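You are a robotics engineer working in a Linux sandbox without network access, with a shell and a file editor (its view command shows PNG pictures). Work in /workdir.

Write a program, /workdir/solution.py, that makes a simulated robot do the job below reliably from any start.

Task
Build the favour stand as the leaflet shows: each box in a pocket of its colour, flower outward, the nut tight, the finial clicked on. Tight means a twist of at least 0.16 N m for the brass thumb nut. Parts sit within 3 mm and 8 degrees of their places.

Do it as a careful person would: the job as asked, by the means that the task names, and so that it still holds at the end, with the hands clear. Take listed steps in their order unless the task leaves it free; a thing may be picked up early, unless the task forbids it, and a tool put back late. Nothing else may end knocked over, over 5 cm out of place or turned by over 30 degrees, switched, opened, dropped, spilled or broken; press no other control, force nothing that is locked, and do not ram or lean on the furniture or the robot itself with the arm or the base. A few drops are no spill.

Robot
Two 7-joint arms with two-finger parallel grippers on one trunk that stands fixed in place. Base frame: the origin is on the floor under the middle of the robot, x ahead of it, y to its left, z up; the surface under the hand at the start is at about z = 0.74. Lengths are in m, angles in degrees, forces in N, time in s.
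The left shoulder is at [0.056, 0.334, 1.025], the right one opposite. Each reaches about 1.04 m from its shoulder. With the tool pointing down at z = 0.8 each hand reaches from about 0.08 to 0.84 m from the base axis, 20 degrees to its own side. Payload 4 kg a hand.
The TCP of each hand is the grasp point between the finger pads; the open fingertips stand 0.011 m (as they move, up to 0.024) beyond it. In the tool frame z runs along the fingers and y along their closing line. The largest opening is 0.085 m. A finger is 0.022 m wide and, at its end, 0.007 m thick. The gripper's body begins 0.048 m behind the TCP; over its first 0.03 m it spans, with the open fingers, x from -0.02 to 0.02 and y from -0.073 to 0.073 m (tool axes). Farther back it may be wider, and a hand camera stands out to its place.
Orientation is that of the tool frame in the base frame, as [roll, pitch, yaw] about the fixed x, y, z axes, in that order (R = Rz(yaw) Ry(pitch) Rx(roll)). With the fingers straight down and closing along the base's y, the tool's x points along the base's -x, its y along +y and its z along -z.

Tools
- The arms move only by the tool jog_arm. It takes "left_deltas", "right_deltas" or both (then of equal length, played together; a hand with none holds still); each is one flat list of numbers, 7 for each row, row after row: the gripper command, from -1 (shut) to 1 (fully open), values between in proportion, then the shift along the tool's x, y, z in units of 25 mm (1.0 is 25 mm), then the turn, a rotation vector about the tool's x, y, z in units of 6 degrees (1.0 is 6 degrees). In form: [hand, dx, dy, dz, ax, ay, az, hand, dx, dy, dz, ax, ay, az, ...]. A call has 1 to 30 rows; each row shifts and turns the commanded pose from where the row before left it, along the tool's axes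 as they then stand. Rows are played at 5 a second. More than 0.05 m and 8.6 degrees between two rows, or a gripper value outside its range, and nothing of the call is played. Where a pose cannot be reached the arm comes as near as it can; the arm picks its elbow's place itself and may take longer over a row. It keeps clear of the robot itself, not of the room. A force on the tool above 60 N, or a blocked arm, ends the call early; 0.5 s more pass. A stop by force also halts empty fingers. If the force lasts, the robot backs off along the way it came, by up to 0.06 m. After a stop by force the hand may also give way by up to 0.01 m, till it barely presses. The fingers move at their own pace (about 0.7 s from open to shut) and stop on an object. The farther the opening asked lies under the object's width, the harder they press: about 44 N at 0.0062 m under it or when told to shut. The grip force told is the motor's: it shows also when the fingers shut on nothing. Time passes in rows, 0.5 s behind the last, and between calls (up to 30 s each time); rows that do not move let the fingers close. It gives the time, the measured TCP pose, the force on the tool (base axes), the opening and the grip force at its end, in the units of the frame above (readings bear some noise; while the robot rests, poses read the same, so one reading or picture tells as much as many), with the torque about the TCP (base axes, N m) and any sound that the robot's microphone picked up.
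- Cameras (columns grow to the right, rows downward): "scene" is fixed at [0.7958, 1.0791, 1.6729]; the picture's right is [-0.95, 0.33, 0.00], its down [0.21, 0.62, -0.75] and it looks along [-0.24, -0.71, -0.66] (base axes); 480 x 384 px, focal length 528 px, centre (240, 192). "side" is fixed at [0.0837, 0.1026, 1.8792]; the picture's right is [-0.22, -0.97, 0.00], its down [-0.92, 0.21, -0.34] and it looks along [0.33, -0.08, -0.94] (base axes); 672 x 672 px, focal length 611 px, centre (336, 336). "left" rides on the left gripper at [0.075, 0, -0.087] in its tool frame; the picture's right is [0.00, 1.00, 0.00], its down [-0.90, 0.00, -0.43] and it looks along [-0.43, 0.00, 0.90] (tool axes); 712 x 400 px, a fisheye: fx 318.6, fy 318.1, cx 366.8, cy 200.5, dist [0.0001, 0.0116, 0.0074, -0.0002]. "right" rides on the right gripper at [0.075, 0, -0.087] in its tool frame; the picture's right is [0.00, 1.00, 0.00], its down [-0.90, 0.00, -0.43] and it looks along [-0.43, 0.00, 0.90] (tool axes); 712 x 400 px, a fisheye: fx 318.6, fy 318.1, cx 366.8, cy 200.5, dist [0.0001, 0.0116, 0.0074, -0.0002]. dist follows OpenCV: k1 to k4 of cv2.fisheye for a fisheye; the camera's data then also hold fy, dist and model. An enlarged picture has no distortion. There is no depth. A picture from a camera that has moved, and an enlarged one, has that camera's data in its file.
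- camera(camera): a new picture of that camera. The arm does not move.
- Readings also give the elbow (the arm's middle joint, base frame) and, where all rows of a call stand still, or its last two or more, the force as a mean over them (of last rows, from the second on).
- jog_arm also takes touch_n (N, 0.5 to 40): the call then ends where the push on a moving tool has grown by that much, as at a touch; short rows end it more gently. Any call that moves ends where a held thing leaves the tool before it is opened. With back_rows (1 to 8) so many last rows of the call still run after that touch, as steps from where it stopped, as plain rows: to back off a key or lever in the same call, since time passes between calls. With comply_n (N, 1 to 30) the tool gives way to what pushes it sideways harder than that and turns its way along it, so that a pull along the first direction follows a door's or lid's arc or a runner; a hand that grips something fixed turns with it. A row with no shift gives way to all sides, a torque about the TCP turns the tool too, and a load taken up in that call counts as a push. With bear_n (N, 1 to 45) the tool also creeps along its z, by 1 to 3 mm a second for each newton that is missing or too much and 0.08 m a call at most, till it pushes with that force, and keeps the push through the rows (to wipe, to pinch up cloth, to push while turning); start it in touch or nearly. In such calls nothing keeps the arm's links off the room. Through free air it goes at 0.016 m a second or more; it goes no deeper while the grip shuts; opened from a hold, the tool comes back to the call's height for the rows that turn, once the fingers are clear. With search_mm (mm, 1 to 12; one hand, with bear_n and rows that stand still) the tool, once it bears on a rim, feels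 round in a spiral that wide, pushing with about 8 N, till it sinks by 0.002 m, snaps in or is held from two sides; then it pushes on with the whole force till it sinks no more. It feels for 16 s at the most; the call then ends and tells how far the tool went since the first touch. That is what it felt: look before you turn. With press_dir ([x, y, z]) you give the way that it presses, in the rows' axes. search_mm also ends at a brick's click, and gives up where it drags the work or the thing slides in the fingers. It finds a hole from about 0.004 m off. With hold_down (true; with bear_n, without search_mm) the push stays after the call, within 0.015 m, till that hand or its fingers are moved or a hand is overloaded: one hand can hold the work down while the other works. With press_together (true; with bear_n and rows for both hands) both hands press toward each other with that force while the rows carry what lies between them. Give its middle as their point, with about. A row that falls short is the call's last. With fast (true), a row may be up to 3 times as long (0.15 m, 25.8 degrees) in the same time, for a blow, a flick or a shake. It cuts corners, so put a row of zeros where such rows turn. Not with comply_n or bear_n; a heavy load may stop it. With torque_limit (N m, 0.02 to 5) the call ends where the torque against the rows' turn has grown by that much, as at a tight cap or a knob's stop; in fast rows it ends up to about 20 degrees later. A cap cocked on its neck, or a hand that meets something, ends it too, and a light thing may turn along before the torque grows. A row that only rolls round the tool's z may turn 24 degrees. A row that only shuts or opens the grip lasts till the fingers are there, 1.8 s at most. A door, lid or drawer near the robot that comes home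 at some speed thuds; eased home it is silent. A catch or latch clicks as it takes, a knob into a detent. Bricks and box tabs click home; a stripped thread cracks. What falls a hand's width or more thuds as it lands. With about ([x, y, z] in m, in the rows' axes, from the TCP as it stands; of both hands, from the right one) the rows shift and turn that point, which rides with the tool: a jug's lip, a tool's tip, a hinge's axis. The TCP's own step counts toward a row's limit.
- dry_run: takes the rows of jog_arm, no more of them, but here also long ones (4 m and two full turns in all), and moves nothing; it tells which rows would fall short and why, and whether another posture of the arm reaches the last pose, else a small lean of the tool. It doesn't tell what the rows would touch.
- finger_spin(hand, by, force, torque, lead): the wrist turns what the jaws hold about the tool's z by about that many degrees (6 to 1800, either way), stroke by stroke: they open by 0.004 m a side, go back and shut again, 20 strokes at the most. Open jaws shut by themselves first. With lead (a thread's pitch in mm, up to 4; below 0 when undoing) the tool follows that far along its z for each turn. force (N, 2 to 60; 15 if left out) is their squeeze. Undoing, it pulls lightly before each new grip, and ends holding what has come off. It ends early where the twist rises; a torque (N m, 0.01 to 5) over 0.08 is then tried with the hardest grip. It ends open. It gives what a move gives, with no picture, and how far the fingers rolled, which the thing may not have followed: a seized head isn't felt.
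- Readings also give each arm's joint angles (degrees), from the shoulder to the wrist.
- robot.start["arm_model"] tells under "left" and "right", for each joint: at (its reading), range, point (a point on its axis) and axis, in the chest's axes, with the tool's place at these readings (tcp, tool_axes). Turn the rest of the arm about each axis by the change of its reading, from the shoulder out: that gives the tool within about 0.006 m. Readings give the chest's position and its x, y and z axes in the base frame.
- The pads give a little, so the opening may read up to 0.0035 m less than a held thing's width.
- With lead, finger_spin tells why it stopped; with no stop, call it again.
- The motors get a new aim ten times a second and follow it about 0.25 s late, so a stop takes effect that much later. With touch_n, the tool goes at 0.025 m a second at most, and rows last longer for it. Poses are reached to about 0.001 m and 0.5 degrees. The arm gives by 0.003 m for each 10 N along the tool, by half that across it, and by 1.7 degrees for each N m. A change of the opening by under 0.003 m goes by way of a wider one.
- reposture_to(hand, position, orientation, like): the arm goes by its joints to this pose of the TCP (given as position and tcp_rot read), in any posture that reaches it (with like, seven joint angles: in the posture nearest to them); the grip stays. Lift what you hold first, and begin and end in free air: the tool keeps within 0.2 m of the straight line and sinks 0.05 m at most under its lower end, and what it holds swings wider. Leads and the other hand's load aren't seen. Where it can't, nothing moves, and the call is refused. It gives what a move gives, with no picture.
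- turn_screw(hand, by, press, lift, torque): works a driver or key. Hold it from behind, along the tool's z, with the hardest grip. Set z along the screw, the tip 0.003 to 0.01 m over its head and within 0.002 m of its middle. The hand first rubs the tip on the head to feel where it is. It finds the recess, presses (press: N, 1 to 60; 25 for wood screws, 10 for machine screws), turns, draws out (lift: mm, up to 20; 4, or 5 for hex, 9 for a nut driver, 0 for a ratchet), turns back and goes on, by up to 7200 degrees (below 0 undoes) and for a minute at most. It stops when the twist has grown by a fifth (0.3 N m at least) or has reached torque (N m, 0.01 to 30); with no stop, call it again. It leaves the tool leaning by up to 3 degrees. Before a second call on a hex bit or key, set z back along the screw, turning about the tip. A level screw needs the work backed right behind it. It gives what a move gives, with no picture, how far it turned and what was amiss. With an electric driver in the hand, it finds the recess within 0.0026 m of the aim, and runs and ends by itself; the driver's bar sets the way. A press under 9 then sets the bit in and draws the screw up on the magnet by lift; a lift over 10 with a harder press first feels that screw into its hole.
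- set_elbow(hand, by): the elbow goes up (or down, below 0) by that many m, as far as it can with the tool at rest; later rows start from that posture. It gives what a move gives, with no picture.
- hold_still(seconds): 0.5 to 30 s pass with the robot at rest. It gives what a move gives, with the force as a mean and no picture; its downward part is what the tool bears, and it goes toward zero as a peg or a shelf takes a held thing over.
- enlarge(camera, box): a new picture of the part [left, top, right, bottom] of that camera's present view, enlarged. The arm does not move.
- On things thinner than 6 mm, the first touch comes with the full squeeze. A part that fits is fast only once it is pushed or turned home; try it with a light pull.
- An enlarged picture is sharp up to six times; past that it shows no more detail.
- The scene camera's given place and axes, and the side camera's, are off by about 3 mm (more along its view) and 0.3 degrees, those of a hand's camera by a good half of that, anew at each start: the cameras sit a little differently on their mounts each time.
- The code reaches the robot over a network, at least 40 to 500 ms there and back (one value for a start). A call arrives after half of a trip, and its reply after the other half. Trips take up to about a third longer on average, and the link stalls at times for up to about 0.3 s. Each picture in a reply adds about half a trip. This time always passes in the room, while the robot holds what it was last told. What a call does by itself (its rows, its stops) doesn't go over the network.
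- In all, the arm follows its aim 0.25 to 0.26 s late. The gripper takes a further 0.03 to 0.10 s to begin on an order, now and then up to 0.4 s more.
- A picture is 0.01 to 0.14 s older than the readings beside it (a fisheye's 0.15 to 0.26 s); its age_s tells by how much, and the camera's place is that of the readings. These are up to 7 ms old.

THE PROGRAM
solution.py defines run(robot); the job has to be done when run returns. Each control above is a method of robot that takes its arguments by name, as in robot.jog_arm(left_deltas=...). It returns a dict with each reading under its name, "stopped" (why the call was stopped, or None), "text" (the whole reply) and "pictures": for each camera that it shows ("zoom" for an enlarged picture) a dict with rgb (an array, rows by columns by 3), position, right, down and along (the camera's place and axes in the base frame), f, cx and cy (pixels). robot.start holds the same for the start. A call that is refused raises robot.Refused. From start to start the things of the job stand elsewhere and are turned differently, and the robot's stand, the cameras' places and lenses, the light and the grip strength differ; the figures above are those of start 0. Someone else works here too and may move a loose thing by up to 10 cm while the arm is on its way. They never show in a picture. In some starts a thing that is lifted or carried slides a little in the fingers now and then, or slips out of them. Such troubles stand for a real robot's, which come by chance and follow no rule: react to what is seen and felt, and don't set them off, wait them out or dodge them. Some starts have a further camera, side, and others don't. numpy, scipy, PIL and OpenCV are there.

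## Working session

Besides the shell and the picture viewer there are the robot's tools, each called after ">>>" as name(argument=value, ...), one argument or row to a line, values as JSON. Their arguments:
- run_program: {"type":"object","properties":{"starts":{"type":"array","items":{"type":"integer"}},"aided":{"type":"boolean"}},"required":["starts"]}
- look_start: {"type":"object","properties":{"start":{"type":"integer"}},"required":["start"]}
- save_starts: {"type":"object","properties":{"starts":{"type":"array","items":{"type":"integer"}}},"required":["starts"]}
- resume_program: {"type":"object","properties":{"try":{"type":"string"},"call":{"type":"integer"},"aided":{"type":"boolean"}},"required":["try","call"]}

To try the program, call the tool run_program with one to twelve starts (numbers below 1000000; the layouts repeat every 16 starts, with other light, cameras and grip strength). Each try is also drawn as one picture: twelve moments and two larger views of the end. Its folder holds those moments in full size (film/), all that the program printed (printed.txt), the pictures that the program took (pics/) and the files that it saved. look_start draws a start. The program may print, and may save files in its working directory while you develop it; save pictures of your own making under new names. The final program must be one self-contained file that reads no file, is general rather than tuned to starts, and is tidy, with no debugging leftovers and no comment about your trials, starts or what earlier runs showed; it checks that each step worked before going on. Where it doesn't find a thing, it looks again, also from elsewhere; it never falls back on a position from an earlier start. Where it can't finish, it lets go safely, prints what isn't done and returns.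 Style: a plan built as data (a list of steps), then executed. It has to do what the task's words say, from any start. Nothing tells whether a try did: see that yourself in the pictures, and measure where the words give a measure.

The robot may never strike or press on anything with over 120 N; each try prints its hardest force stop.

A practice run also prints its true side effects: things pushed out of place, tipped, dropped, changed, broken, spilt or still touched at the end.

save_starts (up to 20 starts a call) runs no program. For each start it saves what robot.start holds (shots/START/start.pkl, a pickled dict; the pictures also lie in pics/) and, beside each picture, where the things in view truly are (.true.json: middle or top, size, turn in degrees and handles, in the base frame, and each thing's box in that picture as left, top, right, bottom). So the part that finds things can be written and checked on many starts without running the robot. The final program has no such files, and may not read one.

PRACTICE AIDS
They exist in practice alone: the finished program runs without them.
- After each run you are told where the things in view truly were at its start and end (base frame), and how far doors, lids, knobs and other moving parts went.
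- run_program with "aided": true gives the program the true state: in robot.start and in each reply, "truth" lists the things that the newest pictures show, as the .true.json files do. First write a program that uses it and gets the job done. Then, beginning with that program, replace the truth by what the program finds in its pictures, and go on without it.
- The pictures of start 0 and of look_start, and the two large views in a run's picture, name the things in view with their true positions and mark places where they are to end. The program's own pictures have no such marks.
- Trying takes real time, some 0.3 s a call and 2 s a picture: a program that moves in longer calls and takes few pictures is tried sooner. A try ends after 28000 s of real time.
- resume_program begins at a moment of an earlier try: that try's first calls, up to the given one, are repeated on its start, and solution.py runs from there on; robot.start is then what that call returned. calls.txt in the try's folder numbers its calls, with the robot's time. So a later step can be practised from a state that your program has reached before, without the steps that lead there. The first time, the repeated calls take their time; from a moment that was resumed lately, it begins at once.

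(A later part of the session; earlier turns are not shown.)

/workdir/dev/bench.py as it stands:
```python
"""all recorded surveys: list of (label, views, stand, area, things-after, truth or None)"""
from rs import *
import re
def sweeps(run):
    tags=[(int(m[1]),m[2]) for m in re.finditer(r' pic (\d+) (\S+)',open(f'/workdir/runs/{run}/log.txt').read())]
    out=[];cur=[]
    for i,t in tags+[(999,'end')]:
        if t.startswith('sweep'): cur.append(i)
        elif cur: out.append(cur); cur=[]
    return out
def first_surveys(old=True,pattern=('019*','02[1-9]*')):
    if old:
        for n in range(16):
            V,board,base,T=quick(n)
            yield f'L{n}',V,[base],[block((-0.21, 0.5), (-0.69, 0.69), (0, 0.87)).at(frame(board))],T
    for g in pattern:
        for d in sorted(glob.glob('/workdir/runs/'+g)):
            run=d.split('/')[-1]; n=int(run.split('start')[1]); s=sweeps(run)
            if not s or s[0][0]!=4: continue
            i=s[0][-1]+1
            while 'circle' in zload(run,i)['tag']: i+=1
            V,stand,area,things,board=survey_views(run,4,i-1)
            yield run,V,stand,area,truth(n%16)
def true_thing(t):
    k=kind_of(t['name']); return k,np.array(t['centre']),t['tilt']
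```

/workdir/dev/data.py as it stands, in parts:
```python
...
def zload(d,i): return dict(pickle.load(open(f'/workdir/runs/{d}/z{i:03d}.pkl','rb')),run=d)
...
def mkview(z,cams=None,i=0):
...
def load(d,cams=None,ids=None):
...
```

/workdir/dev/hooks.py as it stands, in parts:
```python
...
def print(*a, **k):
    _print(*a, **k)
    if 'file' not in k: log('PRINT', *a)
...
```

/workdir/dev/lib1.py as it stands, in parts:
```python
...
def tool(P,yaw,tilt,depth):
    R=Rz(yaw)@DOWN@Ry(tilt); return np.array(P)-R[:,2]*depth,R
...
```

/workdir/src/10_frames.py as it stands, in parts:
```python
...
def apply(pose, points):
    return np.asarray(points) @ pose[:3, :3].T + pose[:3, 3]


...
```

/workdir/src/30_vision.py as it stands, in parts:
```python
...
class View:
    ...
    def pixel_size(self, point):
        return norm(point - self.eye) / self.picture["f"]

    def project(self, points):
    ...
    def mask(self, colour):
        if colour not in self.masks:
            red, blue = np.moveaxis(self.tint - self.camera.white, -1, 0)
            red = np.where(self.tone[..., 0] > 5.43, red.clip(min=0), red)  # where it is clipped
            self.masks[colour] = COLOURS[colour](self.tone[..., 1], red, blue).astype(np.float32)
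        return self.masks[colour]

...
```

View /workdir/tmp/m.png

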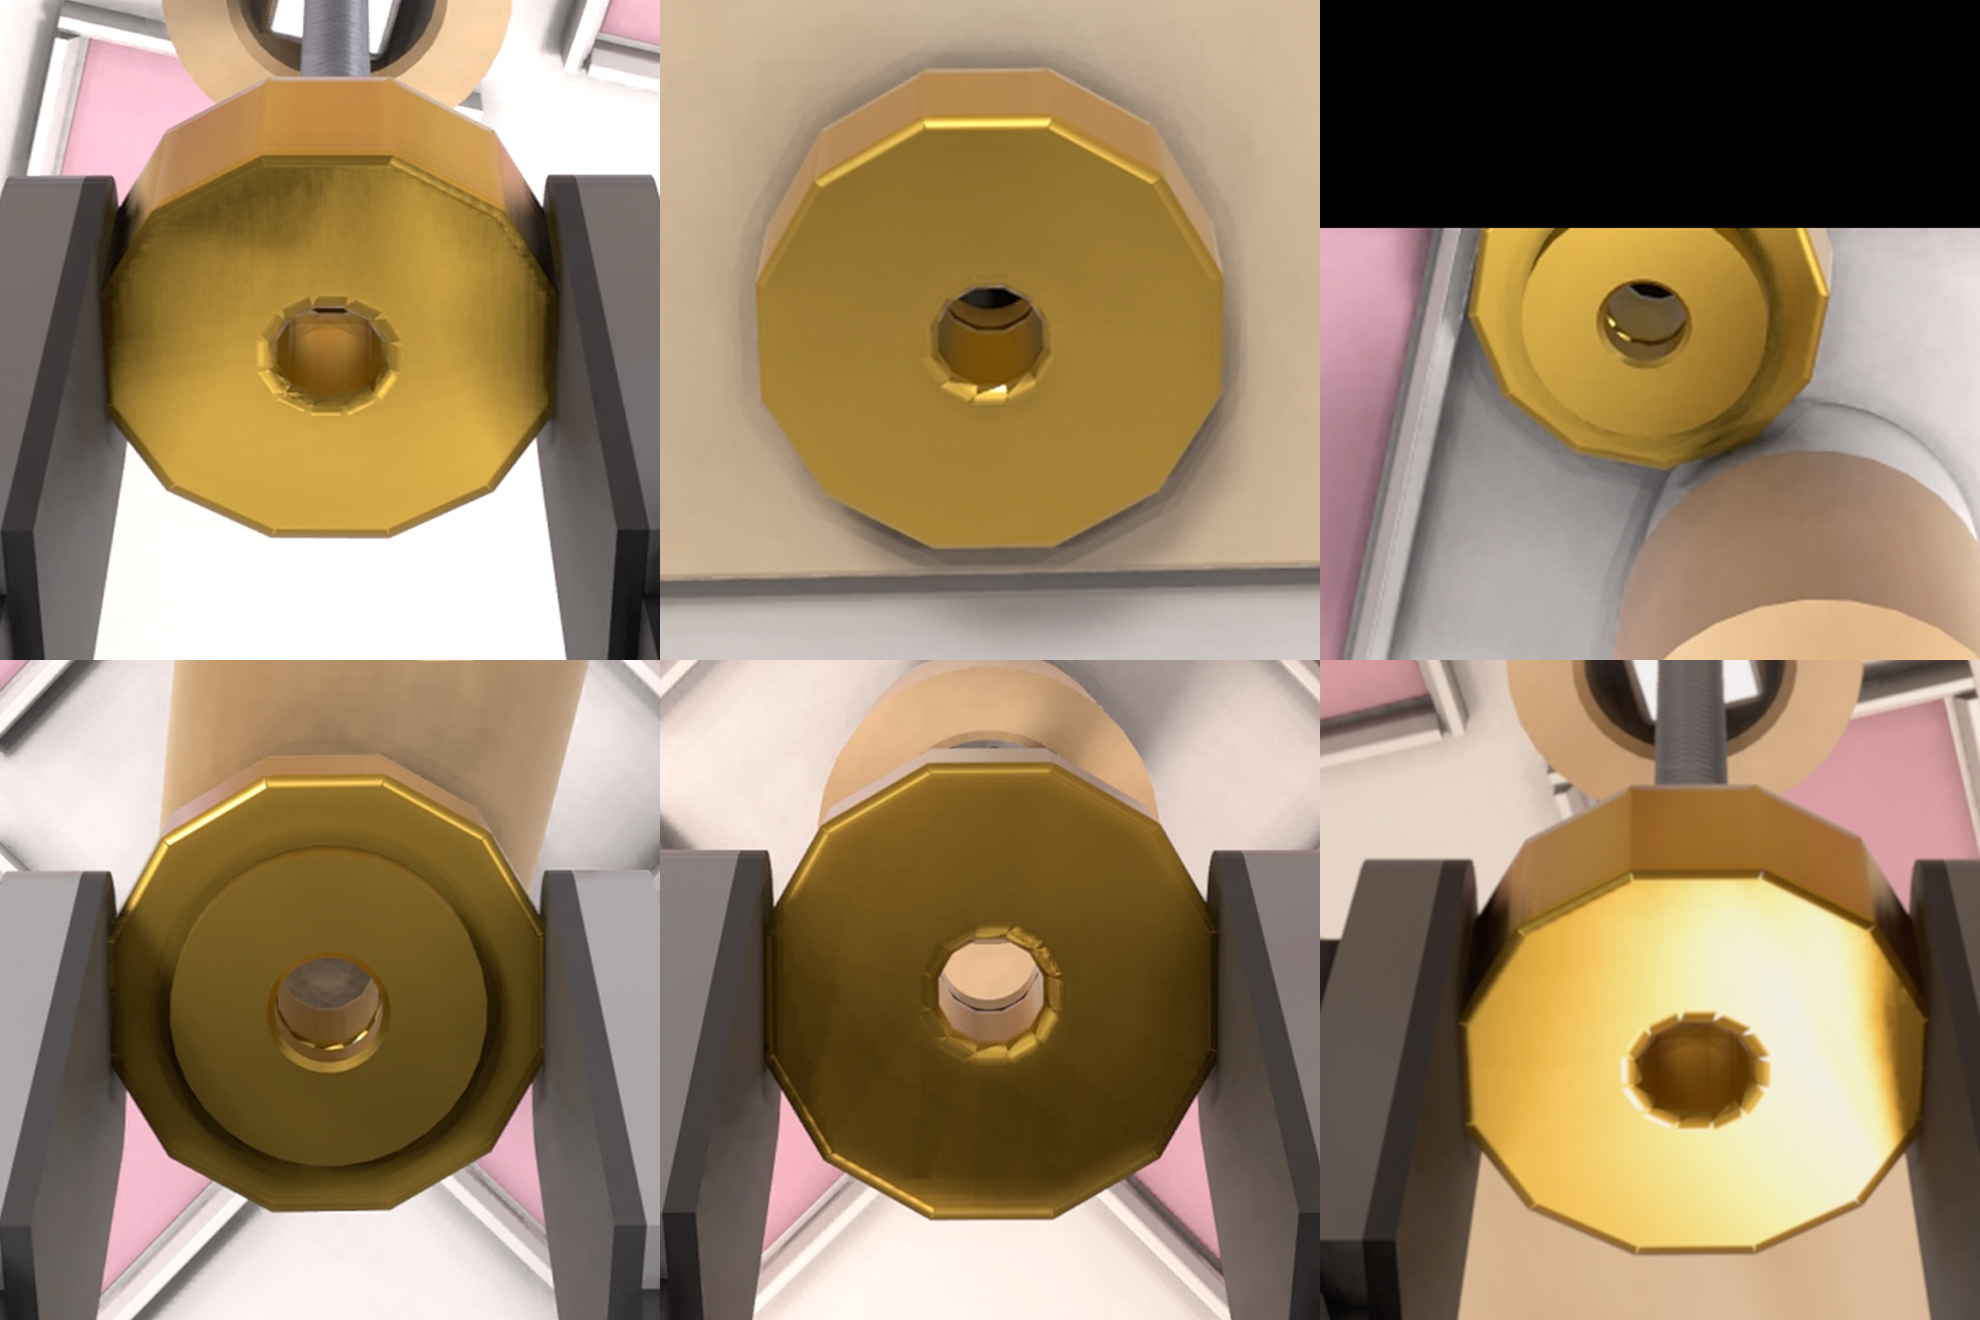

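```bash
cd /workdir; cat > tmp/n3.py <<'E'
from bench import *
from scipy.optimize import least_squares
np.set_printoptions(precision=2,suppress=True,linewidth=200)
def prep(run,i):
    z=zload(run,i); v=mkview(z); m=v.mask('brass'); ys,xs=np.nonzero(cv2.erode((m>0.9).astype(np.uint8),np.ones((9,9)))); c=np.array([xs.mean(),ys.mean()]); h=0.022*z['f']/(0.13 if 'load' in z['tag'] else 0.19)
    return v,lambda p:(np.array(p,float)%660-330)*h/330+c
v1,f1=prep('026_start49',87); v2,f2=prep('026_start49',85)
g=v2.tool.copy(); g[:3,3]=[0.5151,-0.4782,0.7747]; v1.tool=g
A={15:(395,156),-15:(263,156),45:(503,209),-45:(157,209),105:(552,409),-105:(108,409),135:(495,490),-135:(167,490),165:(389,537),-165:(273,537)}
Ab={15:(386,77),-15:(269,77),45:(494,129),-45:(168,128)}
B={15:(1053,118),-15:(922,118),45:(1161,181),-45:(816,182),75:(1224,280),-75:(757,286),105:(1223,393),-105:(760,400),135:(1160,492),-135:(826,495),165:(1055,546),-165:(931,549)}
Bb={15:(1049,68),-15:(922,69),45:(1152,125),-45:(823,127)}
def res(p):
    out=[]
    for v,f,T,Bo,d in ((v1,f1,A,Ab,p[7:10]),(v2,f2,B,Bb,np.zeros(3))):
        for S,dz in ((T,0),(Bo,p[4])):
            for a,q in S.items():
                a=np.radians(a+d[2]+p[5]); P=np.array([p[0]+d[0]+p[3]*np.cos(a),p[1]+d[1]+p[3]*np.sin(a),p[2]+dz])/1e3
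                out+=list(v.project(apply(g,P))-f(q))
    return np.r_[out,p[7]*5,p[6]]
r=least_squares(res,[0,0,15,15,8,0,0,0,0,0]); p=r.x; print(p,np.std(r.fun)); print('top z',apply(g,p[:3]/1e3)*1e3,'flats',2*p[3]*np.cos(np.radians(15)))
s=v1.pixel_size(apply(g,p[:3]/1e3))*norm(f1((0,0))-f1((1,0)))*1e3; print('mm/px',s,(401-258)/2*s,(384-276)/2*s,(556-103)*s)
E
dev/py tmp/n3.py; grep -h -o "'brass[^}]*}" shots/0/pics/*.json | head -2; python -c "
import json,glob
for f in glob.glob('/workdir/shots/1/pics/*.true.json'):
    j=json.load(open(f)); print({t['name']:t['size'] for t in (j if isinstance(j,list) else j['things'])}); break"
```

```text
[ 0.72  0.27 15.27 15.24 10.32 -0.57  0.   -0.14 -0.6   0.61] 1.467067345026228
top z [ 515.52 -477.11  759.45] flats 29.446512974504337
mm/px 0.06497352063996988 4.645606725757846 3.508570114558373 29.433004849906354
{'favour stand base': [0.262, 0.262, 0.181], 'upper tier': [0.168, 0.168, 0.026], 'long pillar': [0.032, 0.032, 0.075], 'short collar': [0.032, 0.032, 0.04], 'small blue favour box': [0.046, 0.034, 0.046], 'small mint favour box': [0.046, 0.034, 0.046], 'small pink favour box': [0.046, 0.034, 0.046]}
```

```bash
cd /workdir; wc -l src/*; cat src/10_frames* src/20_parts*
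```

```text
  127 src/10_frames.py
  267 src/20_parts.py
  256 src/30_vision.py
  290 src/35_finding.py
  256 src/40_arm.py
  133 src/50_planning.py
  670 src/60_job.py
 1999 total
"""Builds the favour stand as its leaflet shows.

The hand cameras survey the table, and models of the parts are fitted to the pictures. For each
step of PLAN a planner picks a part, an arm and a grasp that are free of collisions. The part is
looked at before it is gripped, in the hand and once it is seated; whatever turns out otherwise
than expected is looked for and done again.

Lengths are in metres and angles in degrees; a pose is a 4 x 4 matrix in the robot's base frame.
"""
import itertools
from collections import Counter, namedtuple
from contextlib import suppress
from copy import copy
from dataclasses import dataclass
from functools import lru_cache
from operator import itemgetter

import cv2
import numpy as np
from numpy.linalg import inv, norm
from scipy.ndimage import maximum_filter
from scipy.spatial import ConvexHull
from scipy.spatial.transform import Rotation


class Surprise(Exception):
    """Things are not as they were believed to be: look again and retry."""


# ---------------------------------------------------------------------------- geometry

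def unit(vectors):
    return vectors / (norm(vectors, axis=-1, keepdims=True) + 1e-12)


def ramp(values, low, high):
    return np.clip((values - low) / (high - low), 0, 1)


def frame(position=(0, 0, 0), rotation=np.eye(3)):
    pose = np.eye(4)
    pose[:3, :3], pose[:3, 3] = rotation, position
    return pose


def shift(x=0.0, y=0.0, z=0.0):
    return frame((x, y, z))


def turn(axis, degrees):
    return frame(rotation=Rotation.from_euler(axis, degrees, degrees=True).as_matrix())


def twist(step):
    """The pose for a shift and a rotation vector (in radians)."""
    return frame(step[:3], Rotation.from_rotvec(step[3:6]).as_matrix())


def apply(pose, points):
    return np.asarray(points) @ pose[:3, :3].T + pose[:3, 3]


def angle(a, b):
    return np.degrees(np.arccos(np.clip(np.dot(unit(a), unit(b)), -1, 1)))


def rotation_between(a, b):
    """The rotation vector, in degrees and in the axes of pose a, that turns it into pose b."""
    return Rotation.from_matrix(a[:3, :3].T @ b[:3, :3]).as_rotvec(degrees=True)


def circle(radius, z, count=24):
    around = np.arange(count) * 2 * np.pi / count
    return np.column_stack([radius * np.cos(around), radius * np.sin(around), np.full(count, z)])


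class Solid:
    """A convex body, given by its corners."""

    def __init__(self, corners, planes=None):
        self.corners = np.asarray(corners, float)
        if planes is None:
            planes = np.unique(ConvexHull(self.corners).equations.round(6), axis=0)
        self.planes = planes
        self.centre = (self.corners.min(0) + self.corners.max(0)) / 2
        self.half = self.corners.max(0) - self.centre
        self.radius = norm(self.corners - self.centre, axis=1).max()

    def at(self, pose):
        normals = self.planes[:, :3] @ pose[:3, :3].T
        offsets = self.planes[:, 3] - normals @ pose[:3, 3]
        return Solid(apply(pose, self.corners), np.column_stack([normals, offsets]))

    def distance(self, points):
        """At least how far the points lie outside."""
        to_faces = (points @ self.planes[:, :3].T + self.planes[:, 3]).max(-1)
        to_bounds = norm((abs(points - self.centre) - self.half).clip(min=0), axis=-1)
        return np.where(to_faces > 0, np.maximum(to_faces, to_bounds), to_faces)

    def hides(self, eye, points, margin):
        """Which of the points it hides from the eye, if it is grown by the margin."""
        rate = (points - eye) @ self.planes[:, :3].T + 1e-12
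        crossing = (margin - self.planes[:, 3] - self.planes[:, :3] @ eye) / rate
        enter = np.where(rate < 0, crossing, 0).max(-1).clip(min=0)
        return enter < np.where(rate > 0, crossing, 1).min(-1).clip(max=1)

    def skin(self, spacing=0.012):
        """Points spread over the surface."""
        points = []
        for a, b, c in self.corners[ConvexHull(self.corners).simplices]:
            n = int(np.ceil(max(norm(b - a), norm(c - a), norm(c - b)) / spacing * 2))
            points += [a + (i * (b - a) + j * (c - a)) / n
                       for i in range(n + 1) for j in range(n + 1 - i)]
        points = np.array(points)
        kept = np.unique(np.round(points / spacing), axis=0, return_index=True)[1]
        return np.vstack([self.corners, points[kept]])


def block(x, y, z):
    return Solid(list(itertools.product(x, y, z)))


def lathe(*profile, count=24):
    """A body of revolution from (radius, height) pairs."""
    return Solid(np.vstack([circle(radius, z, count) for radius, z in profile]))


# ---------------------------------------------------------------------------- the gripper

DOWN = np.diag([-1.0, 1, -1, 1])
OPEN = 0.085


def fingertip(opening):
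    """How far the fingertips stand beyond the TCP."""
    return np.sqrt(0.057 ** 2 - (opening / 2 - 0.0055) ** 2) - 0.033


@lru_cache(maxsize=None)
def fingers(opening):
    half, tip = opening / 2, fingertip(opening)
    knuckle = block((-0.014, 0.014), (half, half + 0.033), (tip - 0.055, tip - 0.041))
    links = block((-0.02, 0.02), (0.01, half + 0.031), (-0.09, -0.07))
    finger = [block((-0.011, 0.011), (half, half + 0.007), (tip - 0.041, tip)),
              block((-0.0075, 0.0075), (half, half + 0.014), (tip - 0.041, tip - 0.007)),
              Solid(np.vstack([knuckle.corners, links.corners]))]
    palm = block((-0.02, 0.02), (-0.042, 0.042), (-0.095, -0.048))
    return finger + [solid.at(turn("z", 180)) for solid in finger] + [palm]


@lru_cache(maxsize=None)
def hand_skin(opening):
    housings = [lathe((0.04, -0.16), (0.04, -0.095), count=12),
                block((-0.056, -0.03), (-0.016, 0.016), (-0.123, -0.08)),
                block((0.03, 0.098), (-0.014, 0.014), (-0.125, -0.082)),
                block((0.03, 0.08), (-0.046, 0.046), (-0.175, -0.138))]
    return np.vstack([solid.skin() for solid in fingers(opening) + housings])


# The tool's pose in the part's frame, the part's width there, and how little the grasp is liked.
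Grasp = namedtuple("Grasp", "pose width cost")


def grasp(point, beyond, width, pitch, side=np.eye(4), cost=0.0):
    """A grasp from above whose fingertips end that far beyond a point of the part.

    A positive pitch brings the camera over the part; side turns the whole grasp.
    """
    approach = shift(*point) @ side @ DOWN @ turn("y", pitch)
    return Grasp(approach @ shift(z=beyond - fingertip(width)), width, cost)


# ---------------------------------------------------------------------------- the parts

# Points on edges that a camera can see, with each edge's direction and its outer side.
# On the inner side the picture shows the given colour.
Edges = namedtuple("Edges", "colour points tangents outward")


def only(edges, chosen):
    return Edges(edges.colour, *(array[chosen] for array in edges[1:]))


def outline(colour, solid, eye, count=28):
    rays = solid.corners - eye
    axis = unit(solid.centre - eye)
    across = np.linalg.svd(axis[None])[2][1:]
    flat = (rays @ across.T) / (rays @ axis)[:, None]
    hull = cv2.convexHull(flat.astype(np.float32) * 1000, returnPoints=False).ravel()
    hull = np.append(hull, hull[0])
    run = np.append(0, np.cumsum(norm(np.diff(flat[hull], axis=0), axis=1)))
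    place = np.interp((np.arange(count) + 0.5) / count * run[-1], run, np.arange(len(run)))
    side, part = place.astype(int), place[:, None] % 1
    first, last = solid.corners[hull[side]], solid.corners[hull[side + 1]]
    points = first + part * (last - first)
    return Edges(colour, points, unit(last - first), points - solid.centre)


def rim(colour, radius, z, count=20):
    """The edge of a hole, with the colour round it."""
    inward = -circle(1, 0, count)
    return Edges(colour, circle(radius, z, count), np.cross([0, 0, 1], inward), inward)


def rectangle(colour, pose, half, eye, lip=(0, 0)):
    """The edges of a flat rectangle, or of a lip (out, up) round it where that hides them."""
    eye, sides = apply(inv(pose), eye), []
    for index, outward in enumerate(circle(1, 0, 4)):
        tangent, reach = np.cross([0, 0, 1], outward), half[index % 2]
        middle = outward * reach
        if (eye @ outward - reach) * lip[1] > eye[2] * lip[0]:
            middle = outward * (reach + lip[0]) + [0, 0, lip[1]]
        sides += [(middle + tangent * half[1 - index % 2] * along, tangent, outward)
                  for along in (-0.6, -0.2, 0.2, 0.6)]
    points, tangents, outward = np.array(sides).transpose(1, 0, 2) @ pose[:3, :3].T
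    return Edges(colour, points + pose[:3, 3], tangents, outward)


def yaws(step):
    return [turn("z", degrees) for degrees in range(0, 360, step)]


class Kind:
    """A kind of part. Its frame has the origin under its middle and z up, as it is built in."""

    turns = [np.eye(4)]  # turns about its z that leave it the same
    flips = [np.eye(4)]  # other turns that leave it the same
    rests = [np.eye(4)]  # the ways in which it can lie, the best first
    rough_grasps = []    # good enough to move it about, but not to seat it
    squeeze = 0.01       # how far under its width the fingers are sent
    is_round = False

    def __init__(self, name, colour, solids):
        self.name, self.colour, self.solids = name, colour, solids
        self.patches = [(colour, solid) for solid in solids]
        self.skin = np.vstack([solid.skin() for solid in solids])
        self.height = self.skin[:, 2].max()
        self.middle = np.array([0, 0, self.height / 2])
        self.radius = norm(self.skin - self.middle, axis=1).max()

    def edges(self, eye):
        found = []
        for solid in self.solids:
            edges = outline(self.colour, solid, eye)
            free = np.ones(len(edges.points), bool)
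            for other in self.solids:
                if other is not solid:
                    free &= ~other.hides(eye, 2 * edges.points - eye, 0.0005)
            found.append(only(edges, free))
        return found


class Box(Kind):
    """A prism whose ridge runs along y; its flower is on the slope that faces x."""

    squeeze = 0.0033
    rests = [np.eye(4), turn("y", 110), turn("x", 90)]
    flower = shift(0.0085, 0, 0.023) @ turn("y", 70)
    lip = block((-0.0195, 0.0195), (-0.0255, 0.0255), (0, 0.0035))

    def __init__(self, colour):
        corners = [(x * sign, y, z) for x, z in ((0.017, 0), (0.0003, 0.046))
                   for sign in (-1, 1) for y in (-0.023, 0.023)]
        super().__init__(f"{colour} box", colour, [Solid(corners)])
        self.grasps = [grasp((0, 0, 0.023), 0.009, 0.046, pitch, side, abs(pitch) / 10)
                       for side in yaws(180)
                       for pitch in (0, 7, -7, 11, -11, 15, -15, 23, -23, 33, -33, 45)]
        self.grasps += [grasp((0, 0, 0.0135), 0, 0.046, pitch, side, 8)
                        for side in yaws(180) for pitch in (-70, -55, 55, 70)]
        # Across the slopes, where the fingertips' lowest corners touch.
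        self.rough_grasps = [grasp((0, 0, 0.008 + 0.008 * abs(np.sin(np.radians(pitch)))), 0,
                                   0.0282 + 0.002 * abs(np.sin(np.radians(pitch))), pitch, side, 12)
                             for side in yaws(90)[1::2] for pitch in (0, 20, -20, 35, -35, 50, -50)]


class Tube(Kind):
    turns, is_round, squeeze = yaws(20), True, 0.0045
    rests = [np.eye(4), turn("y", 90)]
    bore, chamfer = 0.00925, 0.001

    def __init__(self, name, length):
        super().__init__(name, "wood", [lathe((0.016, 0), (0.016, length), count=32)])
        self.flips = [np.eye(4), shift(z=length) @ turn("y", 180)]
        # With the first grasp the camera looks down the bore.
        self.grasps = [grasp((0, 0, length - 0.012), beyond, 0.032, pitch, cost=cost)
                       for pitch, beyond, cost in ((41, 0.011, 0), (62, 0.006, 4), (0, 0.011, 6))]

    def edges(self, eye):
        found = [edges._replace(colour="sheen") for edges in super().edges(eye)]
        near, far = sorted((self.chamfer, self.height - self.chamfer), key=lambda z: abs(z - eye[2]))
        if unit(eye - [0, 0, near])[2] * np.sign(near - far) > 0.25:
            mouth, way_out = rim("wood", self.bore, near), rim("dark", self.bore, far, 32)
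            rays = way_out.points - eye
            at_mouth = eye + rays * (near - eye[2]) / rays[:, 2:]
            found += [mouth, only(way_out, norm(at_mouth[:, :2], axis=1) < self.bore - 0.001)]
        return found


class Nut(Kind):
    turns, is_round = yaws(30), True
    flips = [np.eye(4), shift(z=0.01) @ turn("y", 180)]
    rests = [np.eye(4), turn("y", 90) @ turn("z", 15)]

    def __init__(self):
        super().__init__("nut", "brass", [lathe((0.0148, 0), (0.0153, 0.0006), (0.0153, 0.0094),
                                                (0.0148, 0.01), count=12)])
        self.grasps = [grasp((0, 0, tip), 0, 0.0296, pitch, turn("z", 15), pitch / 4)
                       for tip, pitch in ((0.0025, 0), (0.0065, 22))]

    def edges(self, eye):
        """Seen steeply its sides mirror what is round them, and only the end face stands out."""
        end, edge = (self.height, self.height - 0.0005) if eye[2] > self.middle[2] else (0, 0.0005)
        bore = rim("brass", 0.0039, end, 12)
        if norm(eye[:2]) - 0.015 > 0.445 * abs(eye[2] - self.middle[2]):
            return super().edges(eye) + [bore]
        outward = apply(turn("z", 15), circle(1, 0, 12)).repeat(2, axis=0)
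        along = np.cross([0, 0, 1], outward)
        points = 0.0148 * outward + along * np.tile([[-0.002], [0.002]], (12, 1)) + [0, 0, edge]
        return [Edges("brass", points, along, outward), bore]


class Finial(Kind):
    turns, is_round = yaws(20), True
    rests = [np.eye(4), turn("y", 80), turn("y", 110), turn("y", 150)]

    def __init__(self):
        neck = lathe((0.0088, 0), (0.0088, 0.012))
        head = lathe((0.0095, 0.011), (0.0127, 0.0155), (0.0128, 0.023), (0.008, 0.0275),
                     (0.002, 0.0305))
        super().__init__("finial", "pink", [neck, head])
        self.grasps = [grasp((0, 0, 0.019), beyond, 0.025, pitch, cost=pitch / 8)
                       for pitch, beyond in ((0, 0.009), (22, 0.007), (45, 0.004), (62, 0.003))]


class Plate(Kind):
    """A white disc with a ring of coloured pockets."""

    turns = yaws(90)

    def __init__(self, name, colours, ring, floor, solids):
        super().__init__(name, "white", solids)
        self.floor = floor
        self.pockets = [(colour, yaw @ shift(ring, 0, floor))
                        for colour, yaw in zip(colours, yaws(360 // len(colours)))]
        patch = block((-0.017, 0.017), (-0.023, 0.023), (-0.0005, 0))
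        self.patches = [(colour, patch.at(pose)) for colour, pose in self.pockets]

    def edges(self, eye):
        return [rectangle(colour, pose, (0.017, 0.023), eye, lip=(0.0015, 0.0035))
                for colour, pose in self.pockets]


class Tier(Plate):
    def __init__(self):
        hub = lathe((0.015, 0), (0.015, 0.026))
        super().__init__("upper tier", ["pink"] * 4, 0.056, 0.006,
                         [lathe((0.084, 0), (0.084, 0.006)), hub])
        self.grasps = [grasp((0, 0, 0.019), 0.003, 0.03, pitch, side, abs(pitch - 38) / 5)
                       for pitch in (38, 0) for side in yaws(15)[:6]]


BLUE, MINT, PINK = Box("blue"), Box("mint"), Box("pink")
PILLAR, COLLAR = Tube("long pillar", 0.075), Tube("short collar", 0.04)
TIER, NUT, FINIAL = Tier(), Nut(), Finial()
SHOULDER, STUD_TOP = 0.152, 0.1805  # heights on the base's rod
BASE = Plate("base", ["blue", "mint"] * 4, 0.103, 0.014,
             [lathe((0.131, 0), (0.131, 0.014)), block((-0.006, 0.006), (-0.006, 0.006), (0, STUD_TOP))])
KIT = {BASE: 1, TIER: 1, BLUE: 4, MINT: 4, PINK: 4, FINIAL: 1, NUT: 1, PILLAR: 1, COLLAR: 1}


@dataclass(eq=False)
class Thing:
    """A part as it is believed to lie."""

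    kind: Kind
    pose: np.ndarray
    built: bool = False

    @property
    def middle(self):
        return apply(self.pose, self.kind.middle)

    @property
    def solids(self):
        return [solid.at(self.pose) for solid in self.kind.solids]

    @property
    def screen(self):
        """What hides some of its own edges: a plate's rod or hub, or the lip of a box's pocket."""
        if isinstance(self.kind, Plate):
            return self.solids[1:]
        return [Box.lip.at(self.pose)] if self.built and isinstance(self.kind, Box) else []
```

```bash
cd /workdir; cat src/30_vision*
```

```text
# ---------------------------------------------------------------------------- pictures

TABLE_TOP, BOARD_TOP = 0.74, 0.748
BOARD_HALF = np.array([0.158, 0.44])

# How much a pixel has each colour, from its brightness and its red and blue relative to white.
COLOURS = {
    "blue": lambda light, red, blue: ramp(blue - 0.5 * red.clip(min=0), 0.04, 0.21),
    "mint": lambda light, red, blue: ramp(-red - blue.clip(min=0), 0.02, 0.16),
    "pink": lambda light, red, blue: ramp(np.minimum(red + blue, 1.3 * red), 0.08, 0.3),
    "board": lambda light, red, blue: ramp(-blue, 0.04, 0.12),
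    "wood": lambda light, red, blue: ramp(-blue, 0.18, 0.29),
    "sheen": lambda light, red, blue: 2.5 * ramp(-blue, 0, 0.28),  # wood, also where it mirrors the table
    "brass": lambda light, red, blue: ramp(-blue, 0.35, 0.8),
    "dark": lambda light, red, blue: -2 * light,
}


class Camera:
    """What has been learnt about a hand camera."""

    def __init__(self, picture, tool):
        u, _, v = np.linalg.svd(np.column_stack([picture[axis] for axis in ("right", "down", "along")]))
        self.mount = inv(tool) @ frame(picture["position"], u @ v)  # its pose in the tool's frame
        self.white = np.zeros(2)


class View:
    """A picture from a hand, with the parts of the robot that stand in its way."""

    def __init__(self, picture, camera, tool, screen):
        self.picture, self.camera, self.tool, self.screen = picture, camera, tool, screen
        self.tone = np.log(cv2.GaussianBlur(picture["rgb"].astype(np.float32), (0, 0), 0.6) + 8)
        self.tint = cv2.GaussianBlur(self.tone[..., ::2] - self.tone[..., 1:2], (0, 0), 0.6)
        self.size = np.array(self.tone.shape[1::-1])
        self.masks = {}

    @property
    def pose(self):
        return self.tool @ self.camera.mount

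    @property
    def eye(self):
        return self.pose[:3, 3]

    def pixel_size(self, point):
        return norm(point - self.eye) / self.picture["f"]

    def project(self, points):
        picture, pose = self.picture, self.pose
        local = (points - pose[:3, 3]) @ pose[:3, :3]
        if picture.get("model") == "fisheye":
            radius = np.hypot(local[..., 0], local[..., 1]) + 1e-9
            off_axis = np.arctan2(radius, local[..., 2])
            bent = off_axis * np.polyval([*picture["dist"][::-1], 1], off_axis ** 2)
            scale = np.where(off_axis < 1.08, bent, 9) / radius
        else:
            scale = 1 / np.maximum(local[..., 2], 1e-4)
        focal = np.array([picture["f"], picture.get("fy", picture["f"])])
        return local[..., :2] * scale[..., None] * focal + [picture["cx"] - 0.5, picture["cy"] - 0.5]

    def mask(self, colour):
        if colour not in self.masks:
            red, blue = np.moveaxis(self.tint - self.camera.white, -1, 0)
            red = np.where(self.tone[..., 0] > 5.43, red.clip(min=0), red)  # where it is clipped
            self.masks[colour] = COLOURS[colour](self.tone[..., 1], red, blue).astype(np.float32)
        return self.masks[colour]

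    def sees(self, points, solids=()):
        """Which points are in the picture, and neither behind the robot nor behind the solids."""
        pixels, eye = self.project(points), self.eye
        seen = np.all((pixels > 2) & (pixels < self.size - 3), axis=-1)
        middle = points.mean(0)
        ray, spread = unit(middle - eye), norm(points - middle, axis=1).max() + 0.003
        for solid in (*self.screen, *solids):
            offset = solid.centre - eye
            if offset @ offset - (offset @ ray) ** 2 < (solid.radius + spread) ** 2:
                seen &= ~solid.hides(eye, points, 0.0012)
        return seen

    def paint(self, solids, grow):
        """A picture that is 1 where the solids are, grown by so many pixels."""
        image = np.zeros(self.tone.shape[:2], np.uint8)
        for solid in solids:
            pixels = self.project(solid.corners if solid.radius < 0.04 else solid.skin(0.03))
            pixels = pixels[np.all(abs(pixels - self.size / 2) < self.size, axis=1)]
            if len(pixels):
                cv2.fillConvexPoly(image, cv2.convexHull(pixels.round().astype(np.int32)), 1)
        return cv2.dilate(image, np.ones((2 * grow + 1,) * 2, np.uint8))

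    @property
    def clear(self):
        """A picture that is 1 where the room is seen."""
        if "clear" not in self.masks:
            rows, columns = np.indices(self.tone.shape[:2])
            lit = np.hypot(columns - self.picture["cx"], rows - self.picture["cy"])
            free = (lit < 1.1 * self.picture["f"]) & (self.paint(self.screen, 2) == 0)
            self.masks["clear"] = free.astype(np.float32)
        return self.masks["clear"]


def sample(image, pixels):
    """The image at an array (rows, columns, 2) of pixel positions; 0 outside."""
    return cv2.remap(image, pixels.astype(np.float32), None, cv2.INTER_LINEAR)


def grid(xs, ys, z):
    return np.stack(np.broadcast_arrays(xs[:, None], ys[None, :], z), axis=-1)


def balance_white(views):
    """Sets a camera's white from the table: the commonest tint there that is not far from grey."""
    points = grid(np.arange(0.3, 0.9, 0.005), np.arange(-0.55, 0.55, 0.005), TABLE_TOP)
    bins, counts = np.arange(-0.3025, 0.3, 0.005), 0.01
    for view in views:
        pixels = view.project(points)
        tone = sample(view.tone, pixels)
        usable = (sample(view.clear, pixels) > 0.99) & (tone.min(-1) > 4.4) & (tone.max(-1) < 5.55)
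        counts += np.histogram2d(*sample(view.tint, pixels)[usable].T, (bins, bins))[0]
        view.masks.clear()
    tints = grid(bins[1:], bins[1:], 0)[..., :2] - 0.0025
    likely = cv2.GaussianBlur(counts, (0, 0), 3) * np.exp(-0.5 * (norm(tints, axis=2) / 0.1) ** 2)
    views[0].camera.white = tints[np.unravel_index(likely.argmax(), likely.shape)]


# ---------------------------------------------------------------------------- fitting models

STEP = -np.arange(-4, 5) * np.exp(-np.arange(-4, 5) ** 2 / 8)
STEP /= STEP[STEP > 0].sum()

# For each point of a model's edges: the normal, how far along it the picture has that edge,
# how distinct it is there, and the size of a pixel.
Matches = namedtuple("Matches", "points normals offsets contrast pixel")


def match_edges(thing, view, solids, reach):
    """Looks for the edges of a thing within reach of where they should be."""
    eye, rotation = view.eye, thing.pose[:3, :3]
    edges = thing.kind.edges(apply(inv(thing.pose), eye))
    colours = np.concatenate([[group.colour] * len(group.points) for group in edges])
    points, tangents, outward = (np.vstack([group[i] for group in edges]) @ rotation.T
                                 for i in (1, 2, 3))
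    points += thing.pose[:3, 3]
    seen = view.sees(points, solids)
    if seen.sum() < 4:
        return None
    colours, points = colours[seen], points[seen]
    normals = unit(np.cross(tangents[seen], points - eye))
    normals *= np.sign(np.sum(normals * outward[seen], axis=1))[:, None]
    pixel = view.pixel_size(thing.middle)
    reach = max(reach, 2 * pixel)
    offsets = np.arange(-16, 17) * max(reach / 8, 0.5 * pixel)
    start = view.project(points)
    rate = (view.project(points + 1e-4 * normals) - start) / 1e-4
    pixels = start[:, None] + offsets[:, None] * rate[:, None]

    def steps(profiles):
        return np.lib.stride_tricks.sliding_window_view(profiles, len(STEP), axis=1) @ STEP

    profiles = np.zeros(pixels.shape[:2])
    for colour in set(colours):
        profiles[colours == colour] = sample(view.mask(colour), pixels[colours == colour])
    change = norm(steps(sample(view.tone, pixels)), axis=2)
    strength = np.tanh(steps(profiles).clip(min=0)) + 0.5 * change / (change + 0.3)
    offsets, rows = offsets[4:-4], np.arange(len(points))
    best = np.argmax((strength * np.exp(-0.5 * (offsets / reach) ** 2))[:, 1:-1], axis=1) + 1
    before, peak, after = (strength[rows, best + i] for i in (-1, 0, 1))
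    between = np.clip((after - before) / np.maximum(4 * peak - 2 * before - 2 * after, 1e-6), -1, 1)
    return Matches(points, normals, offsets[best] + between * (offsets[1] - offsets[0]), peak,
                   np.full(len(points), pixel))


def slopes(matches, axes):
    """How the edge points move along their normals with a small twist in the given axes."""
    normals = matches.normals @ axes[:3, :3]
    return np.hstack([normals, np.cross(apply(inv(axes), matches.points), normals)])


def weights(matches, reach):
    noise = np.hypot(0.8 * matches.pixel, 0.0002)
    misfit = matches.offsets / np.maximum(noise, reach / 2.5)
    return ramp(matches.contrast, 0.1, 0.7) / (1 + misfit ** 2) ** 2 / noise ** 2


def support(matches):
    """The share of the edge points that the pictures confirm, weighted by how well they show."""
    close = abs(matches.offsets) < np.hypot(1.2 * matches.pixel, 0.0007)
    return np.average(close * ramp(matches.contrast, 0.15, 0.45), weights=1 / matches.pixel)


def stiffness(shifts, turns):
    return 1 / np.array([*shifts, *np.radians(turns)]) ** 2


# The rigid motion that was found, how well the pictures then agree, and from how many edge points.
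Fit = namedtuple("Fit", "motion support count")
BLOOM = 0.3  # pixels by which all edges may seem to lie outside their places: one more unknown
COARSE, FINE = (0.008, 0.005, 0.003, 0.002, 0.001), (0.003, 0.002, 0.001, 0.0006)


def fit(things, views, others, axes, shifts, turns, reaches=COARSE):
    """Moves things, as one body, till their edges lie on those in the pictures.

    shifts and turns tell how far off the things are expected to be, along and about the axes.
    """
    prior = np.append(stiffness(shifts, turns), BLOOM ** -2)
    step, motion, matches = np.zeros(7), np.eye(4), None
    solids = [solid for thing in others for solid in thing.solids]
    for reach in (*reaches, reaches[-1]):
        moved = [Thing(thing.kind, motion @ thing.pose, thing.built) for thing in things]
        bodies = [(thing, solid) for thing in moved for solid in thing.solids]
        screens = [solid for thing in moved for solid in thing.screen]
        found = []
        for thing in moved:
            hiding = solids + screens + [solid for other, solid in bodies if other is not thing]
            found += filter(None, (match_edges(thing, view, hiding, reach) for view in views))
        if not found:
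            return Fit(np.eye(4), 0.0, 0)
        matches = Matches(*map(np.concatenate, zip(*found)))
        jacobian = np.column_stack([slopes(matches, axes), matches.pixel])
        matches = matches._replace(offsets=matches.offsets - step[6] * matches.pixel)
        for scale in (2.5, 1):
            weighted = jacobian.T * weights(matches, reach * scale)
            change = np.linalg.solve(weighted @ jacobian + np.diag(prior),
                                     weighted @ matches.offsets - prior * step)
            matches = matches._replace(offsets=matches.offsets - jacobian @ change)
            step += change
        motion = axes @ twist(step) @ inv(axes)
    return Fit(motion, support(matches), len(matches.points))


def calibrate(base, views):
    """Finds the base and the true mounts of the cameras together, from views all round it."""
    cameras = list({view.camera: None for view in views})
    prior = np.concatenate([stiffness([0.01, 0.01, 1e-5], [0.05, 0.05, 5])]
                           + [stiffness([0.0014, 0.0014, 0.0025], [0.2] * 3)] * len(cameras) + [[BLOOM ** -2]])
    axes, mounts, step = base.pose, [camera.mount for camera in cameras], np.zeros(len(prior))
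    for reach in (0.005, 0.003, *FINE):
        normal, gradient = np.diag(prior), -prior * step
        for view in views:
            matches = match_edges(base, view, base.screen, reach)
            if matches:
                matches = matches._replace(offsets=matches.offsets - step[-1] * matches.pixel)
                jacobian = np.zeros((len(matches.points), len(prior)))
                first = 6 + 6 * cameras.index(view.camera)
                jacobian[:, :6], jacobian[:, -1] = slopes(matches, axes), matches.pixel
                jacobian[:, first:first + 6] = -slopes(matches, view.pose)
                weighted = jacobian.T * weights(matches, reach)
                normal += weighted @ jacobian
                gradient += weighted @ matches.offsets
        step += np.linalg.solve(normal, gradient)
        base.pose = axes @ twist(step)
        for camera, mount, own in zip(cameras, mounts, step[6:-1].reshape(-1, 6)):
            camera.mount = mount @ twist(own)
```

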